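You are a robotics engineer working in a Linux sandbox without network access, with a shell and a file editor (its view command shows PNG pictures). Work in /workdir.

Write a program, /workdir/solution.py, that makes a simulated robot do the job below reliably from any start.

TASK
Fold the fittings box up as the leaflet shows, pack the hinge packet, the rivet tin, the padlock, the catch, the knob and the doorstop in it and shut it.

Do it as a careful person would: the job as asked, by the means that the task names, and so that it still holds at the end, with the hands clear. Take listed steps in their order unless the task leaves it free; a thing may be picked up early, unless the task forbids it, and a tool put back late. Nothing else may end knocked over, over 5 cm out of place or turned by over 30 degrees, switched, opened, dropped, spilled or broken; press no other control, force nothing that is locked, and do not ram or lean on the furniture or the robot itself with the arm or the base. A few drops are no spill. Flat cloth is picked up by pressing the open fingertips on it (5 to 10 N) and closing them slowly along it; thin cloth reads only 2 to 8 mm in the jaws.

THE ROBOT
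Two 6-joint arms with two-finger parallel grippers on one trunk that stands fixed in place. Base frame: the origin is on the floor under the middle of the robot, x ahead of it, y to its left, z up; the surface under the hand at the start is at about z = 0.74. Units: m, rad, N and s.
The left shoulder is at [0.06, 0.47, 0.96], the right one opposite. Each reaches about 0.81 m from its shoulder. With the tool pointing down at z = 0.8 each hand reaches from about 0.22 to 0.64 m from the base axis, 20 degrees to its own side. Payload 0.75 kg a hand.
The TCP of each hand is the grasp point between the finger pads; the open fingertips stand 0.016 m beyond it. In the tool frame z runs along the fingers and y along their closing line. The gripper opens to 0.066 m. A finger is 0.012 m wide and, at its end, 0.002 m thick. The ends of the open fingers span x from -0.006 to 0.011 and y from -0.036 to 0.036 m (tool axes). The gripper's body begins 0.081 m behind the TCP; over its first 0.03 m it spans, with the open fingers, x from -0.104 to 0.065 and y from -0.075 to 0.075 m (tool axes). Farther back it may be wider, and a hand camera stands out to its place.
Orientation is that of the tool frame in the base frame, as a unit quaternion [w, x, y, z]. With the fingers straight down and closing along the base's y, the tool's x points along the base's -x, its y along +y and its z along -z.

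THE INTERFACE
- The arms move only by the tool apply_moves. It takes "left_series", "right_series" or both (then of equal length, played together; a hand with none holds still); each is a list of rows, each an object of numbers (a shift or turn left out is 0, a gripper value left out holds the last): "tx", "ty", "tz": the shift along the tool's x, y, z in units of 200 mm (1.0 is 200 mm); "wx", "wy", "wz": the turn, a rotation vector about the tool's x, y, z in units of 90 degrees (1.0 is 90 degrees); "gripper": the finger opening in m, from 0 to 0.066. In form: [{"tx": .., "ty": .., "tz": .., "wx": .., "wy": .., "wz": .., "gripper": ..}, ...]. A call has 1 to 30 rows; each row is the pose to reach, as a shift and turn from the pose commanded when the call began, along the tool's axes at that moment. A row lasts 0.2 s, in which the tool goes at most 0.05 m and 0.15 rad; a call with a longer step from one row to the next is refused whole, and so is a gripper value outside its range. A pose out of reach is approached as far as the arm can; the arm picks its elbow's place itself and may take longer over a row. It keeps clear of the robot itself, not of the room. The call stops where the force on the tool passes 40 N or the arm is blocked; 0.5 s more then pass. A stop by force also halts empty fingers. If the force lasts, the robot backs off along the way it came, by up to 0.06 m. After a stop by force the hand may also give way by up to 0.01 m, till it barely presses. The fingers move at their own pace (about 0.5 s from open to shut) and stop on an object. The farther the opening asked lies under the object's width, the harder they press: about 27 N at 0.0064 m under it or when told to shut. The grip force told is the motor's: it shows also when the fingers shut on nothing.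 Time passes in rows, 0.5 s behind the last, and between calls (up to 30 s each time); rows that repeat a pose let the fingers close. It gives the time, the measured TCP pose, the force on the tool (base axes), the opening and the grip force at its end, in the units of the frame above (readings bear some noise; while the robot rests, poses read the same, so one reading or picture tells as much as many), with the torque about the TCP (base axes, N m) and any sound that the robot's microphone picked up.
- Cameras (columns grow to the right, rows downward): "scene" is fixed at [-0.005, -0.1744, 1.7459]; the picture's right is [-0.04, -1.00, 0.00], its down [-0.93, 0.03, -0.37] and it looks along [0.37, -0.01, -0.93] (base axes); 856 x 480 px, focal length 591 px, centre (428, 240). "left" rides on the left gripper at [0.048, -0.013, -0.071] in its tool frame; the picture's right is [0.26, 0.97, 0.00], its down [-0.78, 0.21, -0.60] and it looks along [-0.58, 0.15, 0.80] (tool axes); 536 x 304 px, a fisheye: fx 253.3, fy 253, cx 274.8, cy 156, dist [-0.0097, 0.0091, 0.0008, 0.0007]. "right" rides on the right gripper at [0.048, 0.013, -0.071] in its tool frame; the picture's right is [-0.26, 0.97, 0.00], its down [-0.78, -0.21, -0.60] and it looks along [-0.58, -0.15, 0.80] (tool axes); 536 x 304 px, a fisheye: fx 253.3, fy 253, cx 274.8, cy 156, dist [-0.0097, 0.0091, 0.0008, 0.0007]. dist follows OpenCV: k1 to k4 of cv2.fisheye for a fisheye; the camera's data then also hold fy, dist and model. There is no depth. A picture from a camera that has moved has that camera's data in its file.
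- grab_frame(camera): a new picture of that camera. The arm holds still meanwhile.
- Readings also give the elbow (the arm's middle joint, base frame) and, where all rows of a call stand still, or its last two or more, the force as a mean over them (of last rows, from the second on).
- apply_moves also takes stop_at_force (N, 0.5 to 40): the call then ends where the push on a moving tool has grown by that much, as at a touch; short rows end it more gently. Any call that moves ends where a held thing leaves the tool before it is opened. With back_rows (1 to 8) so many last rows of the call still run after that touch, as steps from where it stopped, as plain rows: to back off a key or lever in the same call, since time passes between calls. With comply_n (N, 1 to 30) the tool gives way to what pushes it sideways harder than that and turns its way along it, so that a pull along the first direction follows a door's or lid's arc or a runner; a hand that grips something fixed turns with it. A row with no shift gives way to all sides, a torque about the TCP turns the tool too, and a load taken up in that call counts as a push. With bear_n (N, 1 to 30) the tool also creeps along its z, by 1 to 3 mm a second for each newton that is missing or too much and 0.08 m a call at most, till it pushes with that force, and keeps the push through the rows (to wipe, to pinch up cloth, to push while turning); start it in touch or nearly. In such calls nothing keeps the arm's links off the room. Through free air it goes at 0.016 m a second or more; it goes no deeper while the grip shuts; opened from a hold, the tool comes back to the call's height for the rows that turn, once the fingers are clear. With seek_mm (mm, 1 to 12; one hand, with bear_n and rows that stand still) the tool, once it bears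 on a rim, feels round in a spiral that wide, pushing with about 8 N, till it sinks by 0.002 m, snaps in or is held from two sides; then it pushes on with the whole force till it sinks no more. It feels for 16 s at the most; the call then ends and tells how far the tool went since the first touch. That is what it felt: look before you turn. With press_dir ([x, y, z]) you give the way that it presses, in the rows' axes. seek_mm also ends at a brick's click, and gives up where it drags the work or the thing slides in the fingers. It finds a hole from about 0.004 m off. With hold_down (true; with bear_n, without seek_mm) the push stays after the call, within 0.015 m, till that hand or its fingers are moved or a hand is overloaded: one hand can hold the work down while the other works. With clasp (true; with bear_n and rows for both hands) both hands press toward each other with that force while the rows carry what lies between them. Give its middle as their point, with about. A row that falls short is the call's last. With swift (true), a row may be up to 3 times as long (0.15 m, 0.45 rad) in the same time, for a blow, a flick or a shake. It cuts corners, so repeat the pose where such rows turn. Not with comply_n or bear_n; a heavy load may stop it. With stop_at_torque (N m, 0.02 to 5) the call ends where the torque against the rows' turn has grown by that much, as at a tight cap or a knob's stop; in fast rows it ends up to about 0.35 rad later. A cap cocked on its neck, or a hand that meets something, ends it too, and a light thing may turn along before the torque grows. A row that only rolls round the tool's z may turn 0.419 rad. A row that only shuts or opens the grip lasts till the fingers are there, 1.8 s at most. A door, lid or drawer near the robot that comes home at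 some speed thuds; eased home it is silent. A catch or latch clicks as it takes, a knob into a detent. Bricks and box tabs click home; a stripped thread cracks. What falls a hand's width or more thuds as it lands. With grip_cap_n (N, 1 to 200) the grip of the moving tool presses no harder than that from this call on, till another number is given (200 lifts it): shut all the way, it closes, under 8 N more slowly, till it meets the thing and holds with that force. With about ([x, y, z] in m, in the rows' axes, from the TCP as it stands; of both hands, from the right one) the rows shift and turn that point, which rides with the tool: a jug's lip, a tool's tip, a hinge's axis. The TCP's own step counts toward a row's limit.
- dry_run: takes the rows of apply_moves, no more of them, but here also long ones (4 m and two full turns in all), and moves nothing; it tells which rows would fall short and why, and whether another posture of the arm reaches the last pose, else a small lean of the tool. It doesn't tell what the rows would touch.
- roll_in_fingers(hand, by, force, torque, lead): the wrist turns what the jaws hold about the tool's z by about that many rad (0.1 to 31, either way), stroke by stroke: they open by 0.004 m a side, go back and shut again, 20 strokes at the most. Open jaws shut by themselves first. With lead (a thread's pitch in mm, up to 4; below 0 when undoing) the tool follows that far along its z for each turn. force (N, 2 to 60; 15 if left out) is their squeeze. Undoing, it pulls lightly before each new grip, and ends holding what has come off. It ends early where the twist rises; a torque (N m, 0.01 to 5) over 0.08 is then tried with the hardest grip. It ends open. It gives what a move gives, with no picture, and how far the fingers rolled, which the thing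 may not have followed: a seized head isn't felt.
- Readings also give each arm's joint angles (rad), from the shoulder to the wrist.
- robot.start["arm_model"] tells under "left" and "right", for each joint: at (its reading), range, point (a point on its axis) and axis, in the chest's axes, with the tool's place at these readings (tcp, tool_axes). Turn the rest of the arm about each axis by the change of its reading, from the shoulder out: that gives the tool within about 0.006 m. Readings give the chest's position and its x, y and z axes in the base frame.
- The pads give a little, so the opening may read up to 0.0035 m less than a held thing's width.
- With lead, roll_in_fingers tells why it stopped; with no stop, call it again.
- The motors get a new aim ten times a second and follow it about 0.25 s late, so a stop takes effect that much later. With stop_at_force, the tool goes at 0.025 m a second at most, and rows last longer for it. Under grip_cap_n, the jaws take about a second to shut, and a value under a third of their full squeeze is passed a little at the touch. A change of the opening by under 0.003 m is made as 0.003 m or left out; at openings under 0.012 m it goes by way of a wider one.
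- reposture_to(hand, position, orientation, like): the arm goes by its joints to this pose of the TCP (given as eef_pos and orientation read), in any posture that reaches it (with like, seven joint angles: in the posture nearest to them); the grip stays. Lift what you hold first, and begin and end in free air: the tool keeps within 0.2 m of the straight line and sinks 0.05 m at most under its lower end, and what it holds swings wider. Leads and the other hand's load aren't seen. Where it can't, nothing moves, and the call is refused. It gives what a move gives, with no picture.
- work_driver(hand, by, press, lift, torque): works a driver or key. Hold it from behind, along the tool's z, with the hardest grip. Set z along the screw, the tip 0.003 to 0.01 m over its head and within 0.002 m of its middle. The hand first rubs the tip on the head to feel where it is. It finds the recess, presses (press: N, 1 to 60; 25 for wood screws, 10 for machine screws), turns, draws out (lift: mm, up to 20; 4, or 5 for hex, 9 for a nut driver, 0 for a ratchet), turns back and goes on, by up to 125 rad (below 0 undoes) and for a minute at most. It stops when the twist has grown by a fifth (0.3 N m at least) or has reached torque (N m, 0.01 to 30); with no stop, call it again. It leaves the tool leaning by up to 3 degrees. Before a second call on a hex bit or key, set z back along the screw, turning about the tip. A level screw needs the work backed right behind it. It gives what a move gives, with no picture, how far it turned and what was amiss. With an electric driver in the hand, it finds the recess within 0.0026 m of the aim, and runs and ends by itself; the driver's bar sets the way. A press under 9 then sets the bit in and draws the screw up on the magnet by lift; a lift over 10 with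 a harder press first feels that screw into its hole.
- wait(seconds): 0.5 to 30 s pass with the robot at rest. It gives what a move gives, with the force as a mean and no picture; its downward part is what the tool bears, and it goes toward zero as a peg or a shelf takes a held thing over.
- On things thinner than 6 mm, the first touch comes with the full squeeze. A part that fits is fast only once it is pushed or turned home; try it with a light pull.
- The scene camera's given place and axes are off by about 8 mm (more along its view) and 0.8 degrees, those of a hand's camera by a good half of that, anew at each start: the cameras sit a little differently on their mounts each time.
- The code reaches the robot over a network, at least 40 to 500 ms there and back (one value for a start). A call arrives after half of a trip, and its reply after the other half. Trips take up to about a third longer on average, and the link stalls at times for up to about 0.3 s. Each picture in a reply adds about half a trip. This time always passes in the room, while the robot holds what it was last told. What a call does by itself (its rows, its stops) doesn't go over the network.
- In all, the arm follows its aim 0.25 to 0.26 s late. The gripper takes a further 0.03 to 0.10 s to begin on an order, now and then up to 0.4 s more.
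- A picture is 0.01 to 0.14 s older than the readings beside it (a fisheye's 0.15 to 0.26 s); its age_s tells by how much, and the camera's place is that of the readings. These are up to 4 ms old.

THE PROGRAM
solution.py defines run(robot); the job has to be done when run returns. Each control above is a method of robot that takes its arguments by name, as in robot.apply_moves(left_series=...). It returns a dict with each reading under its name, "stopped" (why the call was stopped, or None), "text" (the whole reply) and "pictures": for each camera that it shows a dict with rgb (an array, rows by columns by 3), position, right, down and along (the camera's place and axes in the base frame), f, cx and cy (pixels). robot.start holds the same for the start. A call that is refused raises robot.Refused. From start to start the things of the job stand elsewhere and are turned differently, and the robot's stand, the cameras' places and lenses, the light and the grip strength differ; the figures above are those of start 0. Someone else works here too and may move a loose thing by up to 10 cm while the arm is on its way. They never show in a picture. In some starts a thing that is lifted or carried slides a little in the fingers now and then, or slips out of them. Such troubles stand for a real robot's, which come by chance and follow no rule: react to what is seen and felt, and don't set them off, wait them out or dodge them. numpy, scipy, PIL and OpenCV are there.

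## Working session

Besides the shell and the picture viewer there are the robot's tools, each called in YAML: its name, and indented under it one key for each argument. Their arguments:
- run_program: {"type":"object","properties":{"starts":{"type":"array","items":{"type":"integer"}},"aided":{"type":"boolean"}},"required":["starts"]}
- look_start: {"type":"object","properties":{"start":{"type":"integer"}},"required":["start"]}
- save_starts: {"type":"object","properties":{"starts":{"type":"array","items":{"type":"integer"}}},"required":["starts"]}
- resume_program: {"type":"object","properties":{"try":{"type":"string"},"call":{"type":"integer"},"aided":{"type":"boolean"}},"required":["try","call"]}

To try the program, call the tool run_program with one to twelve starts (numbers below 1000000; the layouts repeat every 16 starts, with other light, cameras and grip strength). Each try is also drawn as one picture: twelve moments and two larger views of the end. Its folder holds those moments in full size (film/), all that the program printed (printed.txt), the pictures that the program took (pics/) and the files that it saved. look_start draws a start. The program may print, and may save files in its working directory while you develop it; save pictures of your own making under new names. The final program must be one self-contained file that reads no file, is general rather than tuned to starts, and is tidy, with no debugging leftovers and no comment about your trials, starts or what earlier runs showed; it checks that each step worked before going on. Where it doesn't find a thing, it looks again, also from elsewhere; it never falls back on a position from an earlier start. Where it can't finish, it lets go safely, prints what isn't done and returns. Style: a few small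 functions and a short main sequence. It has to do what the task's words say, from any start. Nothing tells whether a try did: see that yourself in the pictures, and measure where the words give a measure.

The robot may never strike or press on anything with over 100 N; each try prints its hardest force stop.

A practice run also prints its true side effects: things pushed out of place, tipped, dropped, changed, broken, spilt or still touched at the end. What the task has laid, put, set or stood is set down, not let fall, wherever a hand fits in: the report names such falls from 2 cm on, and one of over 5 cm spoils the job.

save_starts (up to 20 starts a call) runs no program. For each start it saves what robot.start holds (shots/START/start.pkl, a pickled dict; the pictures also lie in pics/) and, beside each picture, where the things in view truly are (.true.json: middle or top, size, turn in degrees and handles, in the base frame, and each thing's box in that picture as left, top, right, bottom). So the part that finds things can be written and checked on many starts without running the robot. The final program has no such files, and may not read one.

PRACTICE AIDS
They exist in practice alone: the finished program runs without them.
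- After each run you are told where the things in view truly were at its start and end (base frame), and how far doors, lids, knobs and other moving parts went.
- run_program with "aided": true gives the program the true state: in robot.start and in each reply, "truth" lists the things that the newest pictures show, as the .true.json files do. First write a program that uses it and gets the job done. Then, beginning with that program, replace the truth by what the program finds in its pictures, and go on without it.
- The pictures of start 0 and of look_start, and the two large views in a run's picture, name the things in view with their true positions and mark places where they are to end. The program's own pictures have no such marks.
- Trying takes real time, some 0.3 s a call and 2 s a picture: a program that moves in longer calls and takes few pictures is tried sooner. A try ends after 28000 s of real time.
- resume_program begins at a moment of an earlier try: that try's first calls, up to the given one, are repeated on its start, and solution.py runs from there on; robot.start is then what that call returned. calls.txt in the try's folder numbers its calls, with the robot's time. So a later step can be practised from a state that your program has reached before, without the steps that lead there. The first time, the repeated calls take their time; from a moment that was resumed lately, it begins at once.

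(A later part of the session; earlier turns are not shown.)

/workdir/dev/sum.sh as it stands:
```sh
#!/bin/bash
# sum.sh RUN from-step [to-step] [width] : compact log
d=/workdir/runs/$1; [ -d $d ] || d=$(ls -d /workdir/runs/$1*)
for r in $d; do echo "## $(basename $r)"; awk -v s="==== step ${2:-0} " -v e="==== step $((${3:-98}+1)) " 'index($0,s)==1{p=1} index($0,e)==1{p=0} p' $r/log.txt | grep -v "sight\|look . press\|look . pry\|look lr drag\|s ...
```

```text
truly, at the start (base frame, m): fittings box middle [0.399, 0.006, 0.741], turned 169.0 degrees; hinge packet middle [0.448, -0.398, 0.75], turned -76.0 degrees; fittings box inside top [0.399, 0.005, 0.743], turned 169.0 degrees; rivet tin middle [0.714, -0.375, 0.75], turned -101.0 degrees; padlock middle [0.585, -0.269, 0.748], turned 13.0 degrees; catch middle [0.366, 0.314, 0.748], turned 40.0 degrees; knob middle [0.444, 0.296, 0.752], turned -21.0 degrees; doorstop middle [0.301, 0.262, 0.751], turned 74.0 degrees; die spring middle [0.326, -0.882, 0.762], turned -90.0 degrees; die spring middle [0.406, -0.882, 0.762], turned -90.0 degrees; fittings box right front ear middle [0.298, 0.127, 0.741], turned to -0.0 degrees (shut 90.0, open 0.0); fittings box wall top middle [0.423, 0.133, 0.741], turned to -0.0 degrees (shut 90.0, open 0.0); fittings box front wall middle [0.418, 0.104, 0.741], turned to -0.0 degrees (shut 90.0, open 0.0); fittings box inner wall middle [0.428, 0.161, 0.741], turned to -0.0 degrees (shut 90.0, open 0.0); fittings box right side middle [0.279, 0.029, 0.741], turned to 0.0 degrees (shut 90.0, open 0.0); fittings box right back ear middle [0.261, -0.069, 0.741], turned to 0.0 degrees (shut 90.0, open 0.0)
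truly, at the end (base frame, m): fittings box middle [0.388, -0.001, 0.741], turned -179.0 degrees; hinge packet middle [0.448, -0.398, 0.75], turned -76.0 degrees; fittings box inside top [0.388, -0.002, 0.743], turned -179.0 degrees; rivet tin middle [0.714, -0.375, 0.75], turned -101.0 degrees; catch middle [0.366, 0.314, 0.748], turned 40.0 degrees; knob middle [0.444, 0.296, 0.752], turned -21.0 degrees; doorstop middle [0.301, 0.262, 0.751], turned 74.0 degrees; electrode cap middle [0.351, 0.645, 0.752], turned -90.0 degrees; water tube middle [0.363, 0.735, 0.783], turned -90.0 degrees; fittings box lid flap middle [0.391, -0.218, 0.882], turned to 59.8 degrees (shut 90.0, open 0.0); blue hose tail middle [0.363, 0.425, 0.773], turned -90.0 degrees; fittings box lid middle [0.391, -0.168, 0.817], turned to 0.3 degrees (shut 90.0, open 0.0); fittings box right lid wing middle [0.301, -0.159, 0.834], turned to 97.2 degrees (shut 90.0, open 0.0); red hose tail middle [0.439, 0.425, 0.773], turned -90.0 degrees; fittings box left lid wing middle [0.48, -0.157, 0.834], turned to 96.5 degrees (shut 90.0, open 0.0); flat hinge middle [0.331, 0.935, 0.759], turned -90.0 degrees
truly, parts that move: fittings box right front ear turns from 90 (shut) to 0 (open) degrees: -0 at the start, -19 to 137.9 on the way, 89.6 at the end; fittings box wall top turns from 90 (shut) to 0 (open) degrees: -0 at the start, -0 to 96.8 on the way, 80.1 at the end; fittings box front wall turns from 90 (shut) to 0 (open) degrees: -0 at the start, -0.2 to 90.5 on the way, 89.5 at the end; fittings box inner wall turns from 90 (shut) to 0 (open) degrees: -0 at the start, -0 to 109.3 on the way, 99 at the end; fittings box right side turns from 90 (shut) to 0 (open) degrees: 0 at the start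, 0 to 143.1 on the way, 88.7 at the end; fittings box right back ear turns from 90 (shut) to 0 (open) degrees: 0 at the start, -19 to 146.6 on the way, 85.9 at the end; fittings box left front ear turns from 90 (shut) to 0 (open) degrees: -0 at the start, -11.5 to 135.5 on the way, 89.6 at the end; fittings box left side turns from 90 (shut) to 0 (open) degrees: 0 at the start, 0 to 140.1 on the way, 88.7 at the end
Trouble: stopped in row 8 (left hand): the force on the tool passed its limit at 40 N (the readings are from after the stop) (hand on the other arm); the commanded pose is now the measured one
Trouble: the hinge packet was not found
Trouble: the hinge packet was not found
Trouble: the hinge packet was not found
stopped in step 11

start 77: the program ran to its end; ended at 1542 s after 743 calls; force stops 0; side effects: none; picture: runs/089_start77/film.png
truly, at the start (base frame, m): fittings box middle [0.465, 0.047, 0.741], turned 154.0 degrees; hinge packet middle [0.313, -0.274, 0.75], turned 65.0 degrees; fittings box inside top [0.464, 0.046, 0.743], turned 154.0 degrees; rivet tin middle [0.401, -0.31, 0.75], turned -42.0 degrees; padlock middle [0.566, -0.293, 0.748], turned 99.0 degrees; catch middle [0.581, 0.265, 0.748], turned 164.0 degrees; knob middle [0.407, 0.276, 0.752], turned -38.0 degrees; doorstop middle [0.377, 0.337, 0.751], turned -168.0 degrees; fittings box right side middle [0.354, 0.1, 0.741], turned to 0.0 degrees (shut 90.0, open 0.0); fittings box right front ear middle [0.398, 0.19, 0.741], turned to -0.0 degrees (shut 90.0, open 0.0); fittings box right back ear middle [0.312, 0.011, 0.741], turned to 0.0 degrees (shut 90.0, open 0.0); fittings box right lid wing middle [0.278, -0.082, 0.741], turned to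 0.0 degrees (shut 90.0, open 0.0); fittings box front wall middle [0.508, 0.137, 0.741], turned to -0.0 degrees (shut 90.0, open 0.0); fittings box wall top middle [0.52, 0.163, 0.741], turned to -0.0 degrees (shut 90.0, open 0.0); fittings box back wall middle [0.421, -0.043, 0.741], turned to -0.0 degrees (shut 90.0, open 0.0); fittings box lid middle [0.38, -0.128, 0.741], turned to 0.0 degrees (shut 90.0, open 0.0)
truly, at the end (base frame, m): fittings box middle [0.39, 0.022, 0.741], turned 179.0 degrees; electrode cap middle [0.351, 0.645, 0.752], turned -90.0 degrees; blue hose tail middle [0.363, 0.425, 0.773], turned -90.0 degrees; red hose tail middle [0.439, 0.425, 0.773], turned -90.0 degrees; die spring middle [0.326, -0.882, 0.762], turned -90.0 degrees; die spring middle [0.406, -0.882, 0.762], turned -90.0 degrees; leaflet middle [0.69, 0.58, 0.873], turned -90.0 degrees
truly, parts that move: fittings box right side turns from 90 (shut) to 0 (open) degrees: 0 at the start, 0 to 144.1 on the way, 89.5 at the end; fittings box right front ear turns from 90 (shut) to 0 (open) degrees: -0 at the start, -22 to 139.5 on the way, 89.6 at the end; fittings box right back ear turns from 90 (shut) to 0 (open) degrees: 0 at the start, -21.9 to 145.5 on the way, 89.4 at the end; fittings box right lid wing turns from 90 (shut) to 0 (open) degrees: 0 at the start, 0 to 172 on the way, 98 at the end; fittings box front wall turns from 90 (shut) to 0 (open) degrees: -0 at the start, -0.1 to 90.5 on the way, 89.5 at the end; fittings box wall top turns from 90 (shut) to 0 (open) degrees: -0 at the start, -0 to 97.6 on the way, 83.5 at the end; fittings box back wall turns from 90 (shut) to 0 (open) degrees: -0 at the start, -0.5 to 90.5 on the way, 87.6 at the end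; fittings box lid turns from 90 (shut) to 0 (open) degrees: 0 at the start, -9.6 to 92.6 on the way, 92.5 at the end
Trouble: the flap does not stay bent
done

start 78: the program ran to its end; ended at 1439 s after 721 calls; force stops 0; side effects: none; picture: runs/089_start78/film.png
truly, at the start (base frame, m): fittings box middle [0.395, 0.195, 0.741], turned 176.0 degrees; hinge packet middle [0.345, -0.236, 0.75], turned 68.0 degrees; fittings box inside top [0.394, 0.194, 0.743], turned 176.0 degrees; rivet tin middle [0.484, -0.2, 0.75], turned 120.0 degrees; padlock middle [0.596, -0.213, 0.748], turned 25.0 degrees; catch middle [0.484, 0.433, 0.748], turned 68.0 degrees; knob middle [0.593, 0.377, 0.752], turned 85.0 degrees; doorstop middle [0.396, 0.446, 0.751], turned -69.0 degrees; fittings box right lid wing middle [0.271, 0.005, 0.741], turned to 0.0 degrees (shut 90.0, open 0.0); fittings box front wall middle [0.401, 0.295, 0.741], turned to -0.0 degrees (shut 90.0, open 0.0); fittings box wall top middle [0.402, 0.324, 0.741], turned to -0.0 degrees (shut 90.0, open 0.0); fittings box inner wall middle [0.404, 0.352, 0.741], turned to -0.0 degrees (shut 90.0, open 0.0); fittings box lid middle [0.383, 0.002, 0.741], turned to 0.0 degrees (shut 90.0, open 0.0); fittings box lid flap middle [0.377, -0.088, 0.741], turned to 0.0 degrees (shut 90.0, open 0.0); fittings box left front ear middle [0.522, 0.288, 0.741], turned to -0.0 degrees (shut 90.0, open 0.0); fittings box right back ear middle [0.267, 0.104, 0.741], turned to 0.0 degrees (shut 90.0, open 0.0)
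truly, at the end (base frame, m): fittings box middle [0.384, 0.029, 0.741], turned 179.0 degrees; blue hose tail middle [0.313, 0.525, 0.773], turned -90.0 degrees; red hose tail middle [0.389, 0.525, 0.773], turned -90.0 degrees; electrode cap middle [0.301, 0.745, 0.752], turned -90.0 degrees; die spring middle [0.276, -0.782, 0.762], turned -90.0 degrees; die spring middle [0.356, -0.782, 0.762], turned -90.0 degrees; leaflet middle [0.64, 0.68, 0.873], turned -90.0 degrees
truly, parts that move: fittings box right lid wing turns from 90 (shut) to 0 (open) degrees: 0 at the start, 0 to 172 on the way, 98.1 at the end; fittings box front wall turns from 90 (shut) to 0 (open) degrees: -0 at the start, -0.1 to 90.5 on the way, 89.5 at the end; fittings box wall top turns from 90 (shut) to 0 (open) degrees: -0 at the start, -0.1 to 97.5 on the way, 81.9 at the end; fittings box inner wall turns from 90 (shut) to 0 (open) degrees: -0 at the start, -1.6 to 109.9 on the way, 97.2 at the end; fittings box lid turns from 90 (shut) to 0 (open) degrees: 0 at the start, -13.2 to 92.3 on the way, 91.5 at the end; fittings box lid flap turns from 90 (shut) to 0 (open) degrees: 0 at the start, -24.5 to 126.3 on the way, 88.1 at the end; fittings box left front ear turns from 90 (shut) to 0 (open) degrees: -0 at the start, -19.1 to 135 on the way, 89.6 at the end; fittings box right back ear turns from 90 (shut) to 0 (open) degrees: 0 at the start, -23.6 to 145.1 on the way, 89.4 at the end
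Trouble: the flap does not stay bent
done

start 79: the program ran to its end; ended at 1386 s after 747 calls; force stops 0; side effects: none; picture: runs/089_start79/film.png
truly, at the start (base frame, m): fittings box middle [0.391, 0.016, 0.741], turned 178.0 degrees; hinge packet middle [0.687, -0.311, 0.75], turned -86.0 degrees; fittings box inside top [0.391, 0.014, 0.743], turned 178.0 degrees; rivet tin middle [0.525, -0.289, 0.75], turned -31.0 degrees; padlock middle [0.457, -0.333, 0.748], turned 79.0 degrees; catch middle [0.437, 0.267, 0.748], turned 96.0 degrees; knob middle [0.385, 0.297, 0.752], turned -76.0 degrees; doorstop middle [0.666, 0.284, 0.751], turned -121.0 degrees; fittings box lid middle [0.384, -0.178, 0.741], turned to 0.0 degrees (shut 90.0, open 0.0); fittings box lid flap middle [0.38, -0.268, 0.741], turned to 0.0 degrees (shut 90.0, open 0.0); fittings box right lid wing middle [0.272, -0.177, 0.741], turned to 0.0 degrees (shut 90.0, open 0.0); fittings box back wall middle [0.387, -0.084, 0.741], turned to -0.0 degrees (shut 90.0, open 0.0); fittings box left lid wing middle [0.495, -0.186, 0.741], turned to 0.0 degrees (shut 90.0, open 0.0); fittings box front wall middle [0.395, 0.115, 0.741], turned to -0.0 degrees (shut 90.0, open 0.0); fittings box wall top middle [0.396, 0.144, 0.741], turned to -0.0 degrees (shut 90.0, open 0.0); fittings box right front ear middle [0.273, 0.12, 0.741], turned to -0.0 degrees (shut 90.0, open 0.0)
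truly, at the end (base frame, m): fittings box middle [0.386, 0.029, 0.741], turned 179.0 degrees; electrode cap middle [0.351, 0.645, 0.752], turned -90.0 degrees; water tube middle [0.363, 0.735, 0.783], turned -90.0 degrees; blue hose tail middle [0.363, 0.425, 0.773], turned -90.0 degrees; red hose tail middle [0.439, 0.425, 0.773], turned -90.0 degrees; die spring middle [0.326, -0.882, 0.762], turned -90.0 degrees; die spring middle [0.406, -0.882, 0.762], turned -90.0 degrees; leaflet middle [0.693, 0.581, 0.873], turned -89.0 degrees
truly, parts that move: fittings box lid turns from 90 (shut) to 0 (open) degrees: 0 at the start, -9 to 92.7 on the way, 92.3 at the end; fittings box lid flap turns from 90 (shut) to 0 (open) degrees: 0 at the start, -23.3 to 124.6 on the way, 87.4 at the end; fittings box right lid wing turns from 90 (shut) to 0 (open) degrees: 0 at the start, 0 to 172 on the way, 97.2 at the end; fittings box back wall turns from 90 (shut) to 0 (open) degrees: -0 at the start, -0.7 to 90.5 on the way, 87.6 at the end; fittings box left lid wing turns from 90 (shut) to 0 (open) degrees: 0 at the start, 0 to 172 on the way, 97 at the end; fittings box front wall turns from 90 (shut) to 0 (open) degrees: -0 at the start, -0 to 90.5 on the way, 89.5 at the end; fittings box wall top turns from 90 (shut) to 0 (open) degrees: -0 at the start, -0.2 to 97.8 on the way, 84.9 at the end; fittings box right front ear turns from 90 (shut) to 0 (open) degrees: -0 at the start, -25.6 to 136.1 on the way, 89.6 at the end
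Trouble: stopped in row 3 (right hand): the held thing left the tool; the commanded pose is now the measured one
done

start 80: the program ran to its end; ended at 1371 s after 700 calls; force stops 0; side effects: none; picture: runs/089_start80/film.png
truly, at the start (base frame, m): fittings box middle [0.391, -0.166, 0.741], turned 159.0 degrees; hinge packet middle [0.306, -0.532, 0.75], turned 62.0 degrees; fittings box inside top [0.391, -0.168, 0.743], turned 159.0 degrees; rivet tin middle [0.555, -0.358, 0.75], turned -12.0 degrees; padlock middle [0.395, -0.462, 0.748], turned -167.0 degrees; catch middle [0.298, 0.192, 0.748], turned 112.0 degrees; knob middle [0.391, 0.18, 0.752], turned -83.0 degrees; doorstop middle [0.576, 0.173, 0.751], turned 49.0 degrees; fittings box left lid wing middle [0.425, -0.39, 0.741], turned to 0.0 degrees (shut 90.0, open 0.0); fittings box left back ear middle [0.47, -0.302, 0.741], turned to 0.0 degrees (shut 90.0, open 0.0); fittings box lid middle [0.322, -0.348, 0.741], turned to -0.0 degrees (shut 90.0, open 0.0); fittings box back wall middle [0.356, -0.259, 0.741], turned to -0.0 degrees (shut 90.0, open 0.0); fittings box left side middle [0.506, -0.21, 0.741], turned to 0.0 degrees (shut 90.0, open 0.0); fittings box lid flap middle [0.29, -0.432, 0.741], turned to 0.0 degrees (shut 90.0, open 0.0); fittings box right front ear middle [0.313, -0.029, 0.741], turned to -0.0 degrees (shut 90.0, open 0.0); fittings box right side middle [0.277, -0.123, 0.741], turned to 0.0 degrees (shut 90.0, open 0.0)
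truly, at the end (base frame, m): fittings box middle [0.377, 0.028, 0.741], turned 180.0 degrees; water tube middle [0.363, 0.635, 0.783], turned -90.0 degrees; electrode cap middle [0.351, 0.545, 0.752], turned -90.0 degrees; tabbed flap middle [0.201, 0.835, 0.764], turned -90.0 degrees; blue hose tail middle [0.363, 0.325, 0.773], turned -90.0 degrees; red hose tail middle [0.439, 0.325, 0.773], turned -90.0 degrees; leaflet middle [0.69, 0.48, 0.873], turned -90.0 degrees; die spring middle [0.326, -0.982, 0.762], turned -90.0 degrees
truly, parts that move: fittings box left lid wing turns from 90 (shut) to 0 (open) degrees: 0 at the start, 0 to 172 on the way, 97 at the end; fittings box left back ear turns from 90 (shut) to 0 (open) degrees: 0 at the start, -7.8 to 153.7 on the way, 90.4 at the end; fittings box lid turns from 90 (shut) to 0 (open) degrees: -0 at the start, -5 to 92.5 on the way, 92.4 at the end; fittings box back wall turns from 90 (shut) to 0 (open) degrees: -0 at the start, -0.6 to 90.5 on the way, 87.6 at the end; fittings box left side turns from 90 (shut) to 0 (open) degrees: 0 at the start, 0 to 138.4 on the way, 89.5 at the end; fittings box lid flap turns from 90 (shut) to 0 (open) degrees: 0 at the start, -25.7 to 125.6 on the way, 87.3 at the end; fittings box right front ear turns from 90 (shut) to 0 (open) degrees: -0 at the start, -26.8 to 138.9 on the way, 89.6 at the end; fittings box right side turns from 90 (shut) to 0 (open) degrees: 0 at the start, 0 to 145.9 on the way, 89.5 at the end
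done

start 81: the program ran to its end; ended at 919 s after 396 calls; force stops 2, the hardest at 40 N; side effects: order box is still touched; order box roll is still touched; order box inner is still touched; picture: runs/089_start81/film.png
truly, at the start (base frame, m): fittings box middle [0.39, 0.049, 0.741], turned 178.0 degrees; hinge packet middle [0.348, -0.34, 0.75], turned -32.0 degrees; fittings box inside top [0.39, 0.048, 0.743], turned 178.0 degrees; rivet tin middle [0.555, -0.208, 0.75], turned 45.0 degrees; padlock middle [0.691, -0.293, 0.748], turned -155.0 degrees; catch middle [0.415, 0.367, 0.748], turned 116.0 degrees; knob middle [0.294, 0.367, 0.752], turned 133.0 degrees; doorstop middle [0.579, 0.17, 0.751], turned -27.0 degrees; die spring middle [0.406, -0.882, 0.762], turned -90.0 degrees; die spring middle [0.326, -0.882, 0.762], turned -90.0 degrees; fittings box right front ear middle [0.27, 0.153, 0.741], turned to -0.0 degrees (shut 90.0, open 0.0); fittings box right side middle [0.267, 0.053, 0.741], turned to 0.0 degrees (shut 90.0, open 0.0); fittings box front wall middle [0.392, 0.149, 0.741], turned to -0.0 degrees (shut 90.0, open 0.0); fittings box wall top middle [0.393, 0.178, 0.741], turned to -0.0 degrees (shut 90.0, open 0.0); fittings box right back ear middle [0.265, -0.047, 0.741], turned to 0.0 degrees (shut 90.0, open 0.0); fittings box inner wall middle [0.394, 0.206, 0.741], turned to -0.0 degrees (shut 90.0, open 0.0)
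truly, at the end (base frame, m): fittings box middle [0.383, 0.047, 0.741], turned -177.0 degrees; hinge packet middle [0.486, -0.377, 0.75], turned -44.0 degrees; fittings box inside top [0.383, 0.046, 0.743], turned -177.0 degrees; rivet tin middle [0.573, -0.27, 0.75], turned 45.0 degrees; padlock middle [0.691, -0.293, 0.748], turned -155.0 degrees; catch middle [0.415, 0.367, 0.748], turned 116.0 degrees; knob middle [0.294, 0.367, 0.752], turned 133.0 degrees; doorstop middle [0.624, 0.234, 0.751], turned -27.0 degrees; fittings box inner wall middle [0.38, 0.11, 0.8], turned to 30.8 degrees (shut 90.0, open 0.0); fittings box wall top middle [0.378, 0.137, 0.792], turned to 66.7 degrees (shut 90.0, open 0.0); fittings box back wall middle [0.389, -0.052, 0.741], turned to 0.0 degrees (shut 90.0, open 0.0); fittings box front wall middle [0.379, 0.13, 0.766], turned to 69.3 degrees (shut 90.0, open 0.0); fittings box left front ear middle [0.45, 0.124, 0.771], turned to 86.4 degrees (shut 90.0, open 0.0); fittings box right front ear middle [0.309, 0.116, 0.77], turned to 86.0 degrees (shut 90.0, open 0.0); fittings box left back ear middle [0.489, -0.046, 0.767], turned to -0.6 degrees (shut 90.0, open 0.0); fittings box right back ear middle [0.285, -0.057, 0.766], turned to -9.6 degrees (shut 90.0, open 0.0)
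truly, parts that move: fittings box right front ear turns from 90 (shut) to 0 (open) degrees: -0 at the start, -24.1 to 137.3 on the way, 86 at the end; fittings box right side turns from 90 (shut) to 0 (open) degrees: 0 at the start, 0 to 144.9 on the way, 83.9 at the end; fittings box front wall turns from 90 (shut) to 0 (open) degrees: -0 at the start, -0 to 91 on the way, 69.3 at the end; fittings box wall top turns from 90 (shut) to 0 (open) degrees: -0 at the start, -1.1 to 96.8 on the way, 66.7 at the end; fittings box right back ear turns from 90 (shut) to 0 (open) degrees: 0 at the start, -24 to 0.1 on the way, -9.6 at the end; fittings box inner wall turns from 90 (shut) to 0 (open) degrees: -0 at the start, -0.8 to 68.6 on the way, 30.8 at the end; fittings box left front ear turns from 90 (shut) to 0 (open) degrees: -0 at the start, -9.7 to 135.9 on the way, 86.4 at the end; fittings box left side turns from 90 (shut) to 0 (open) degrees: 0 at the start, 0 to 139.3 on the way, 82.3 at the end
Trouble: the tabs do not click
Trouble: stopped in row 10 (left hand): the force on the tool passed its limit at 40 N (the readings are from after the stop); the commanded pose is now the measured one
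Trouble: stopped in row 7 (left hand): the force on the tool passed its limit at 40 N (the readings are from after the stop); the commanded pose is now the measured one
stopped in step 5

start 82: the program ran to its end; ended at 1584 s after 839 calls; force stops 1, the hardest at 40 N; side effects: none; picture: runs/089_start82/film.png
truly, at the start (base frame, m): fittings box middle [0.434, -0.006, 0.741], turned 171.0 degrees; hinge packet middle [0.415, -0.48, 0.75], turned 177.0 degrees; fittings box inside top [0.433, -0.008, 0.743], turned 171.0 degrees; rivet tin middle [0.328, -0.354, 0.75], turned 100.0 degrees; padlock middle [0.519, -0.403, 0.748], turned 176.0 degrees; catch middle [0.536, 0.209, 0.748], turned -7.0 degrees; knob middle [0.323, 0.276, 0.752], turned 88.0 degrees; doorstop middle [0.472, 0.254, 0.751], turned -100.0 degrees; fittings box right front ear middle [0.328, 0.111, 0.741], turned to -0.0 degrees (shut 90.0, open 0.0); fittings box right side middle [0.313, 0.013, 0.741], turned to 0.0 degrees (shut 90.0, open 0.0); fittings box right lid wing middle [0.293, -0.184, 0.741], turned to 0.0 degrees (shut 90.0, open 0.0); fittings box right back ear middle [0.298, -0.086, 0.741], turned to 0.0 degrees (shut 90.0, open 0.0); fittings box lid middle [0.404, -0.198, 0.741], turned to 0.0 degrees (shut 90.0, open 0.0); fittings box back wall middle [0.418, -0.105, 0.741], turned to -0.0 degrees (shut 90.0, open 0.0); fittings box front wall middle [0.449, 0.093, 0.741], turned to -0.0 degrees (shut 90.0, open 0.0); fittings box lid flap middle [0.39, -0.287, 0.741], turned to 0.0 degrees (shut 90.0, open 0.0)
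truly, at the end (base frame, m): fittings box middle [0.378, 0.036, 0.741], turned 179.0 degrees; water tube middle [0.363, 0.635, 0.783], turned -90.0 degrees; electrode cap middle [0.351, 0.545, 0.752], turned -90.0 degrees; blue hose tail middle [0.363, 0.325, 0.773], turned -90.0 degrees; red hose tail middle [0.439, 0.325, 0.773], turned -90.0 degrees; leaflet middle [0.69, 0.48, 0.873], turned -90.0 degrees; die spring middle [0.326, -0.982, 0.762], turned -90.0 degrees
truly, parts that move: fittings box right front ear turns from 90 (shut) to 0 (open) degrees: -0 at the start, -23.6 to 135.7 on the way, 89.6 at the end; fittings box right side turns from 90 (shut) to 0 (open) degrees: 0 at the start, 0 to 144.7 on the way, 89.5 at the end; fittings box right lid wing turns from 90 (shut) to 0 (open) degrees: 0 at the start, 0 to 171.2 on the way, 96.2 at the end; fittings box right back ear turns from 90 (shut) to 0 (open) degrees: 0 at the start, -23.5 to 146.4 on the way, 89.4 at the end; fittings box lid turns from 90 (shut) to 0 (open) degrees: 0 at the start, -9.2 to 92.3 on the way, 91.5 at the end; fittings box back wall turns from 90 (shut) to 0 (open) degrees: -0 at the start, -0.3 to 90.5 on the way, 87.5 at the end; fittings box front wall turns from 90 (shut) to 0 (open) degrees: -0 at the start, -0 to 90.9 on the way, 89.4 at the end; fittings box lid flap turns from 90 (shut) to 0 (open) degrees: 0 at the start, -25.2 to 129.1 on the way, 88.1 at the end
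Trouble: stopped in row 4 (right hand): the force on the tool passed its limit at 40 N (the readings are from after the stop); the commanded pose is now the measured one
Trouble: the lid does not stay shut
done

start 83: the program ran to its end; ended at 1286 s after 702 calls; force stops 0; side effects: none; picture: runs/089_start83/film.png
truly, at the start (base frame, m): fittings box middle [0.431, 0.046, 0.741], turned 175.0 degrees; hinge packet middle [0.342, -0.304, 0.75], turned -164.0 degrees; fittings box inside top [0.431, 0.044, 0.743], turned 175.0 degrees; rivet tin middle [0.449, -0.362, 0.75], turned 37.0 degrees; padlock middle [0.686, -0.288, 0.748], turned 63.0 degrees; catch middle [0.304, 0.286, 0.748], turned -53.0 degrees; knob middle [0.542, 0.375, 0.752], turned 35.0 degrees; doorstop middle [0.468, 0.293, 0.751], turned -63.0 degrees; fittings box right front ear middle [0.318, 0.157, 0.741], turned to -0.0 degrees (shut 90.0, open 0.0); fittings box inner wall middle [0.445, 0.203, 0.741], turned to -0.0 degrees (shut 90.0, open 0.0); fittings box wall top middle [0.443, 0.174, 0.741], turned to -0.0 degrees (shut 90.0, open 0.0); fittings box front wall middle [0.44, 0.146, 0.741], turned to -0.0 degrees (shut 90.0, open 0.0); fittings box right side middle [0.309, 0.057, 0.741], turned to 0.0 degrees (shut 90.0, open 0.0); fittings box left front ear middle [0.561, 0.134, 0.741], turned to -0.0 degrees (shut 90.0, open 0.0); fittings box right lid wing middle [0.302, -0.14, 0.741], turned to 0.0 degrees (shut 90.0, open 0.0); fittings box lid middle [0.413, -0.147, 0.741], turned to 0.0 degrees (shut 90.0, open 0.0)
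truly, at the end (base frame, m): fittings box middle [0.387, 0.015, 0.741], turned 179.0 degrees; fittings box inside top [0.387, 0.013, 0.743], turned 179.0 degrees; electrode cap middle [0.351, 0.695, 0.752], turned -90.0 degrees; blue hose tail middle [0.363, 0.475, 0.773], turned -90.0 degrees; red hose tail middle [0.439, 0.475, 0.773], turned -90.0 degrees; die spring middle [0.326, -0.832, 0.762], turned -90.0 degrees; die spring middle [0.406, -0.832, 0.762], turned -90.0 degrees; leaflet middle [0.69, 0.63, 0.873], turned -90.0 degrees
truly, parts that move: fittings box right front ear turns from 90 (shut) to 0 (open) degrees: -0 at the start, -26.9 to 135.7 on the way, 89.6 at the end; fittings box inner wall turns from 90 (shut) to 0 (open) degrees: -0 at the start, -1 to 110 on the way, 98.1 at the end; fittings box wall top turns from 90 (shut) to 0 (open) degrees: -0 at the start, -1.4 to 96.8 on the way, 81 at the end; fittings box front wall turns from 90 (shut) to 0 (open) degrees: -0 at the start, -0 to 90.8 on the way, 89.5 at the end; fittings box right side turns from 90 (shut) to 0 (open) degrees: 0 at the start, 0 to 145.9 on the way, 89.5 at the end; fittings box left front ear turns from 90 (shut) to 0 (open) degrees: -0 at the start, -6.3 to 138.4 on the way, 89.7 at the end; fittings box right lid wing turns from 90 (shut) to 0 (open) degrees: 0 at the start, 0 to 172 on the way, 97.3 at the end; fittings box lid turns from 90 (shut) to 0 (open) degrees: 0 at the start, -10.3 to 92.8 on the way, 92.6 at the end
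done

start 84: the program ran to its end; ended at 1436 s after 779 calls; force stops 2, the hardest at 40 N; side effects: none; picture: runs/089_start84/film.png
truly, at the start (base frame, m): fittings box middle [0.459, -0.005, 0.741], turned -172.0 degrees; hinge packet middle [0.383, -0.355, 0.75], turned -170.0 degrees; fittings box inside top [0.459, -0.007, 0.743], turned -172.0 degrees; rivet tin middle [0.288, -0.333, 0.75], turned 8.0 degrees; padlock middle [0.543, -0.38, 0.748], turned 105.0 degrees; catch middle [0.533, 0.265, 0.748], turned 125.0 degrees; knob middle [0.652, 0.172, 0.752], turned 58.0 degrees; doorstop middle [0.304, 0.2, 0.751], turned 117.0 degrees; fittings box inner wall middle [0.436, 0.15, 0.741], turned to -0.0 degrees (shut 90.0, open 0.0); fittings box wall top middle [0.44, 0.122, 0.741], turned to -0.0 degrees (shut 90.0, open 0.0); fittings box front wall middle [0.444, 0.094, 0.741], turned to -0.0 degrees (shut 90.0, open 0.0); fittings box right front ear middle [0.323, 0.076, 0.741], turned to -0.0 degrees (shut 90.0, open 0.0); fittings box right side middle [0.338, -0.023, 0.741], turned to 0.0 degrees (shut 90.0, open 0.0); fittings box left front ear middle [0.565, 0.111, 0.741], turned to -0.0 degrees (shut 90.0, open 0.0); fittings box right lid wing middle [0.377, -0.217, 0.741], turned to 0.0 degrees (shut 90.0, open 0.0); fittings box lid middle [0.487, -0.197, 0.741], turned to 0.0 degrees (shut 90.0, open 0.0)
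truly, at the end (base frame, m): fittings box middle [0.378, 0.004, 0.741], turned -180.0 degrees; water tube middle [0.363, 0.685, 0.783], turned -90.0 degrees; electrode cap middle [0.351, 0.595, 0.752], turned -90.0 degrees; blue hose tail middle [0.363, 0.375, 0.773], turned -90.0 degrees; red hose tail middle [0.439, 0.375, 0.773], turned -90.0 degrees; flat hinge middle [0.331, 0.885, 0.759], turned -90.0 degrees; tabbed flap middle [0.201, 0.885, 0.764], turned -90.0 degrees; die spring middle [0.326, -0.932, 0.762], turned -90.0 degrees; die spring middle [0.406, -0.932, 0.762], turned -90.0 degrees; leaflet middle [0.69, 0.53, 0.873], turned -90.0 degrees
truly, parts that move: fittings box inner wall turns from 90 (shut) to 0 (open) degrees: -0 at the start, -1.5 to 109.9 on the way, 97.7 at the end; fittings box wall top turns from 90 (shut) to 0 (open) degrees: -0 at the start, -0.8 to 97 on the way, 81.4 at the end; fittings box front wall turns from 90 (shut) to 0 (open) degrees: -0 at the start, -0.1 to 90.9 on the way, 89.5 at the end; fittings box right front ear turns from 90 (shut) to 0 (open) degrees: -0 at the start, -21.3 to 136.2 on the way, 89.6 at the end; fittings box right side turns from 90 (shut) to 0 (open) degrees: 0 at the start, 0 to 143.9 on the way, 89.6 at the end; fittings box left front ear turns from 90 (shut) to 0 (open) degrees: -0 at the start, -8.8 to 137.1 on the way, 89.6 at the end; fittings box right lid wing turns from 90 (shut) to 0 (open) degrees: 0 at the start, 0 to 172 on the way, 97.5 at the end; fittings box lid turns from 90 (shut) to 0 (open) degrees: 0 at the start, -9.3 to 92.8 on the way, 92.5 at the end
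Trouble: stopped in row 3 (right hand): the force on the tool passed its limit at 40 N (the readings are from after the stop); the commanded pose is now the measured one
done
```

```bash
cd /workdir; cp -r src dev/src_089; dev/sum.sh 089_start63 11 12 200 | tail -42; dev/sum.sh 089_start76 10 12 200 | tail -45
```

```text
809 t1506 item doorstop [456 496 740 0] 0.25 [-210. 211.5 0. 0. ]
813 t1517 item doorstop [ 234 -354 740 0] 0.41 [-432.5 -638. 0. 0. ]
815 t1519 item doorstop None 0.00 None
817 t1522 item doorstop None 0.00 None
817 t1522 FAILED the doorstop was not found ['pack_all:1882', 'pack:1266', 'carry:1215', 'approach:1188'] r[ -52 -478 157]e[-2 0 2]w66F[10 1 -1]
821 t1528 item doorstop [414 652 740 0] 0.32 [-251.5 367.5 0. 0. ]
821 t1528 look S review 0.44 [383 13 -1] [-4.6 6.4 0.1] P=74/64
824 t1531 item doorstop [416 654 740 0] 0.31 [-250. 370.5 0. 0. ]
824 t1531 look S pack_all 0.44 [384 13 -1] [-4.2 6.5 0.1] P=74/64
827 t1535 item doorstop [415 652 740 0] 0.33 [-251. 368. 0. 0.]
827 t1535 look S <lambda> 0.44 [384 14 -1] [-3.9 6.6 0.1] P=74/64
829 t1541 item doorstop [660 290 740 0] 0.38 [-5.5 6. 0. 0. ]
831 t1543 item doorstop [414 644 740 0] 0.22 [-252.5 360.5 0. 0. ]
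833 t1545 item doorstop [456 495 740 0] 0.25 [-210.5 211. 0. 0. ]
837 t1557 item doorstop [ 235 -353 740 0] 0.37 [-431. -637. 0. 0.]
839 t1559 item doorstop None 0.00 None
841 t1561 item doorstop None 0.00 None
845 t1568 item doorstop [414 650 740 0] 0.30 [-251.5 366.5 0. 0. ]
845 t1568 look S <lambda> 0.44 [384 14 -1] [-3.8 6.8 0.1] P=74/64
847 t1574 item doorstop [662 292 740 0] 0.39 [-4. 7.5 0. 0. ]
849 t1576 item doorstop [660 288 740 0] 0.42 [-6. 4. 0. 0.]
851 t1579 item doorstop [455 494 740 0] 0.28 [-211. 210.5 0. 0. ]
855 t1590 item doorstop [ 235 -350 740 0] 0.39 [-431. -634.5 0. 0. ]
857 t1592 item doorstop None 0.00 None
859 t1595 item doorstop None 0.00 None
863 t1601 item doorstop [416 656 740 0] 0.32 [-249.5 371.5 0. 0. ]
863 t1601 look S <lambda> 0.44 [384 14 -1] [-3.6 7. 0.1] P=74/64
865 t1607 item doorstop [661 290 740 0] 0.38 [-5. 6. 0. 0.]
867 t1610 item doorstop [411 638 740 0] 0.24 [-255. 353.5 0. 0. ]
869 t1612 item doorstop [455 496 740 0] 0.26 [-211. 211.5 0. 0. ]
873 t1623 item doorstop [ 236 -350 740 0] 0.36 [-430. -634.5 0. 0. ]
875 t1626 item doorstop None 0.00 None
877 t1628 item doorstop None 0.00 None
881 t1634 item doorstop [416 654 740 0] 0.32 [-250. 369.5 0. 0. ]
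881 t1634 look S <lambda> 0.44 [385 14 -1] [-3.4 7.2 0.1] P=74/64
883 t1640 item doorstop [660 290 740 0] 0.38 [-6. 6. 0. 0.]
885 t1643 item doorstop [661 286 740 0] 0.42 [-5. 2.5 0. 0. ]
887 t1645 item doorstop [454 494 740 0] 0.26 [-211.5 210. 0. 0. ]
891 t1656 item doorstop [ 235 -352 740 0] 0.39 [-431. -636. 0. 0.]
893 t1659 item doorstop None 0.00 None
895 t1661 item doorstop None 0.00 None
895 t1661 FAILED the doorstop was not found ['pack_all:1882', 'pack:1266', 'carry:1215', 'approach:1188'] r[ -49 -478 157]e[0 0 2]w66F[10 0 -2]
595 t1038 item hinge packet None 0.00 None
597 t1044 item hinge packet None 0.00 None
601 t1048 item hinge packet [356 442 740 150] 0.26 [-91.5 840.5 0. 46. ]
601 t1048 item padlock None 0.00 None
601 t1048 look S <lambda> 0.53 [390 -1 1] [ 2.1 -0.4 -0.5]
603 t1053 item hinge packet None 0.00 None
605 t1055 item hinge packet [390 404 740 148] 0.30 [-57.5 801.5 0. 44. ]
608 t1063 item hinge packet None 0.00 None
610 t1068 item hinge packet None 0.00 None
610 t1068 FAILED the hinge packet was not found ['pack_all:1882', 'pack:1266', 'carry:1215', 'approach:1188'] r[ -67 -469 155]e[-1 -1 0]w66F[8 0 1]
614 t1072 item hinge packet [356 442 740 150] 0.26 [-91.5 840.5 0. 46. ]
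614 t1072 item padlock None 0.00 None
614 t1072 look S review 0.53 [390 -1 1] [ 2.2 -0.4 -0.4]
617 t1075 item hinge packet [358 444 740 146] 0.26 [-90.5 841.5 0. 42. ]
617 t1075 item padlock None 0.00 None
617 t1075 look S pack_all 0.53 [390 -1 1] [ 2. -0.3 -0.4]
620 t1079 item hinge packet None 0.00 None
620 t1079 item padlock None 0.00 None
620 t1079 look S <lambda> 0.53 [390 -1 1] [ 2. -0.3 -0.4]
622 t1084 item hinge packet None 0.00 None
624 t1086 item hinge packet [389 404 740 146] 0.30 [-59. 802.5 0. 42. ]
627 t1093 item hinge packet None 0.00 None
629 t1099 item hinge packet None 0.00 None
633 t1103 item hinge packet [356 442 740 150] 0.26 [-91.5 840.5 0. 46. ]
633 t1103 item padlock None 0.00 None
633 t1103 look S <lambda> 0.53 [390 -1 1] [ 2.1 -0.4 -0.4]
635 t1108 item hinge packet None 0.00 None
637 t1110 item hinge packet [390 404 740 146] 0.30 [-58. 801.5 0. 42. ]
640 t1118 item hinge packet None 0.00 None
642 t1124 item hinge packet None 0.00 None
646 t1128 item hinge packet [356 442 740 150] 0.25 [-91.5 840.5 0. 46. ]
646 t1128 item padlock None 0.00 None
646 t1128 look S <lambda> 0.53 [390 -1 1] [ 2. -0.4 -0.4]
648 t1133 item hinge packet None 0.00 None
650 t1135 item hinge packet [388 404 740 146] 0.30 [-60. 802. 0. 42.]
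653 t1143 item hinge packet None 0.00 None
655 t1148 item hinge packet None 0.00 None
659 t1153 item hinge packet [356 442 740 150] 0.26 [-91.5 840.5 0. 46. ]
659 t1153 item padlock None 0.00 None
659 t1153 look S <lambda> 0.53 [390 -1 1] [ 2.1 -0.4 -0.4]
661 t1157 item hinge packet None 0.00 None
663 t1160 item hinge packet [389 404 740 146] 0.32 [-59. 801.5 0. 42. ]
666 t1167 item hinge packet None 0.00 None
668 t1173 item hinge packet None 0.00 None
668 t1173 FAILED the hinge packet was not found ['pack_all:1882', 'pack:1266', 'carry:1215', 'approach:1188'] r[ -66 -468 157]e[0 0 2]w66F[9 0 0]
```

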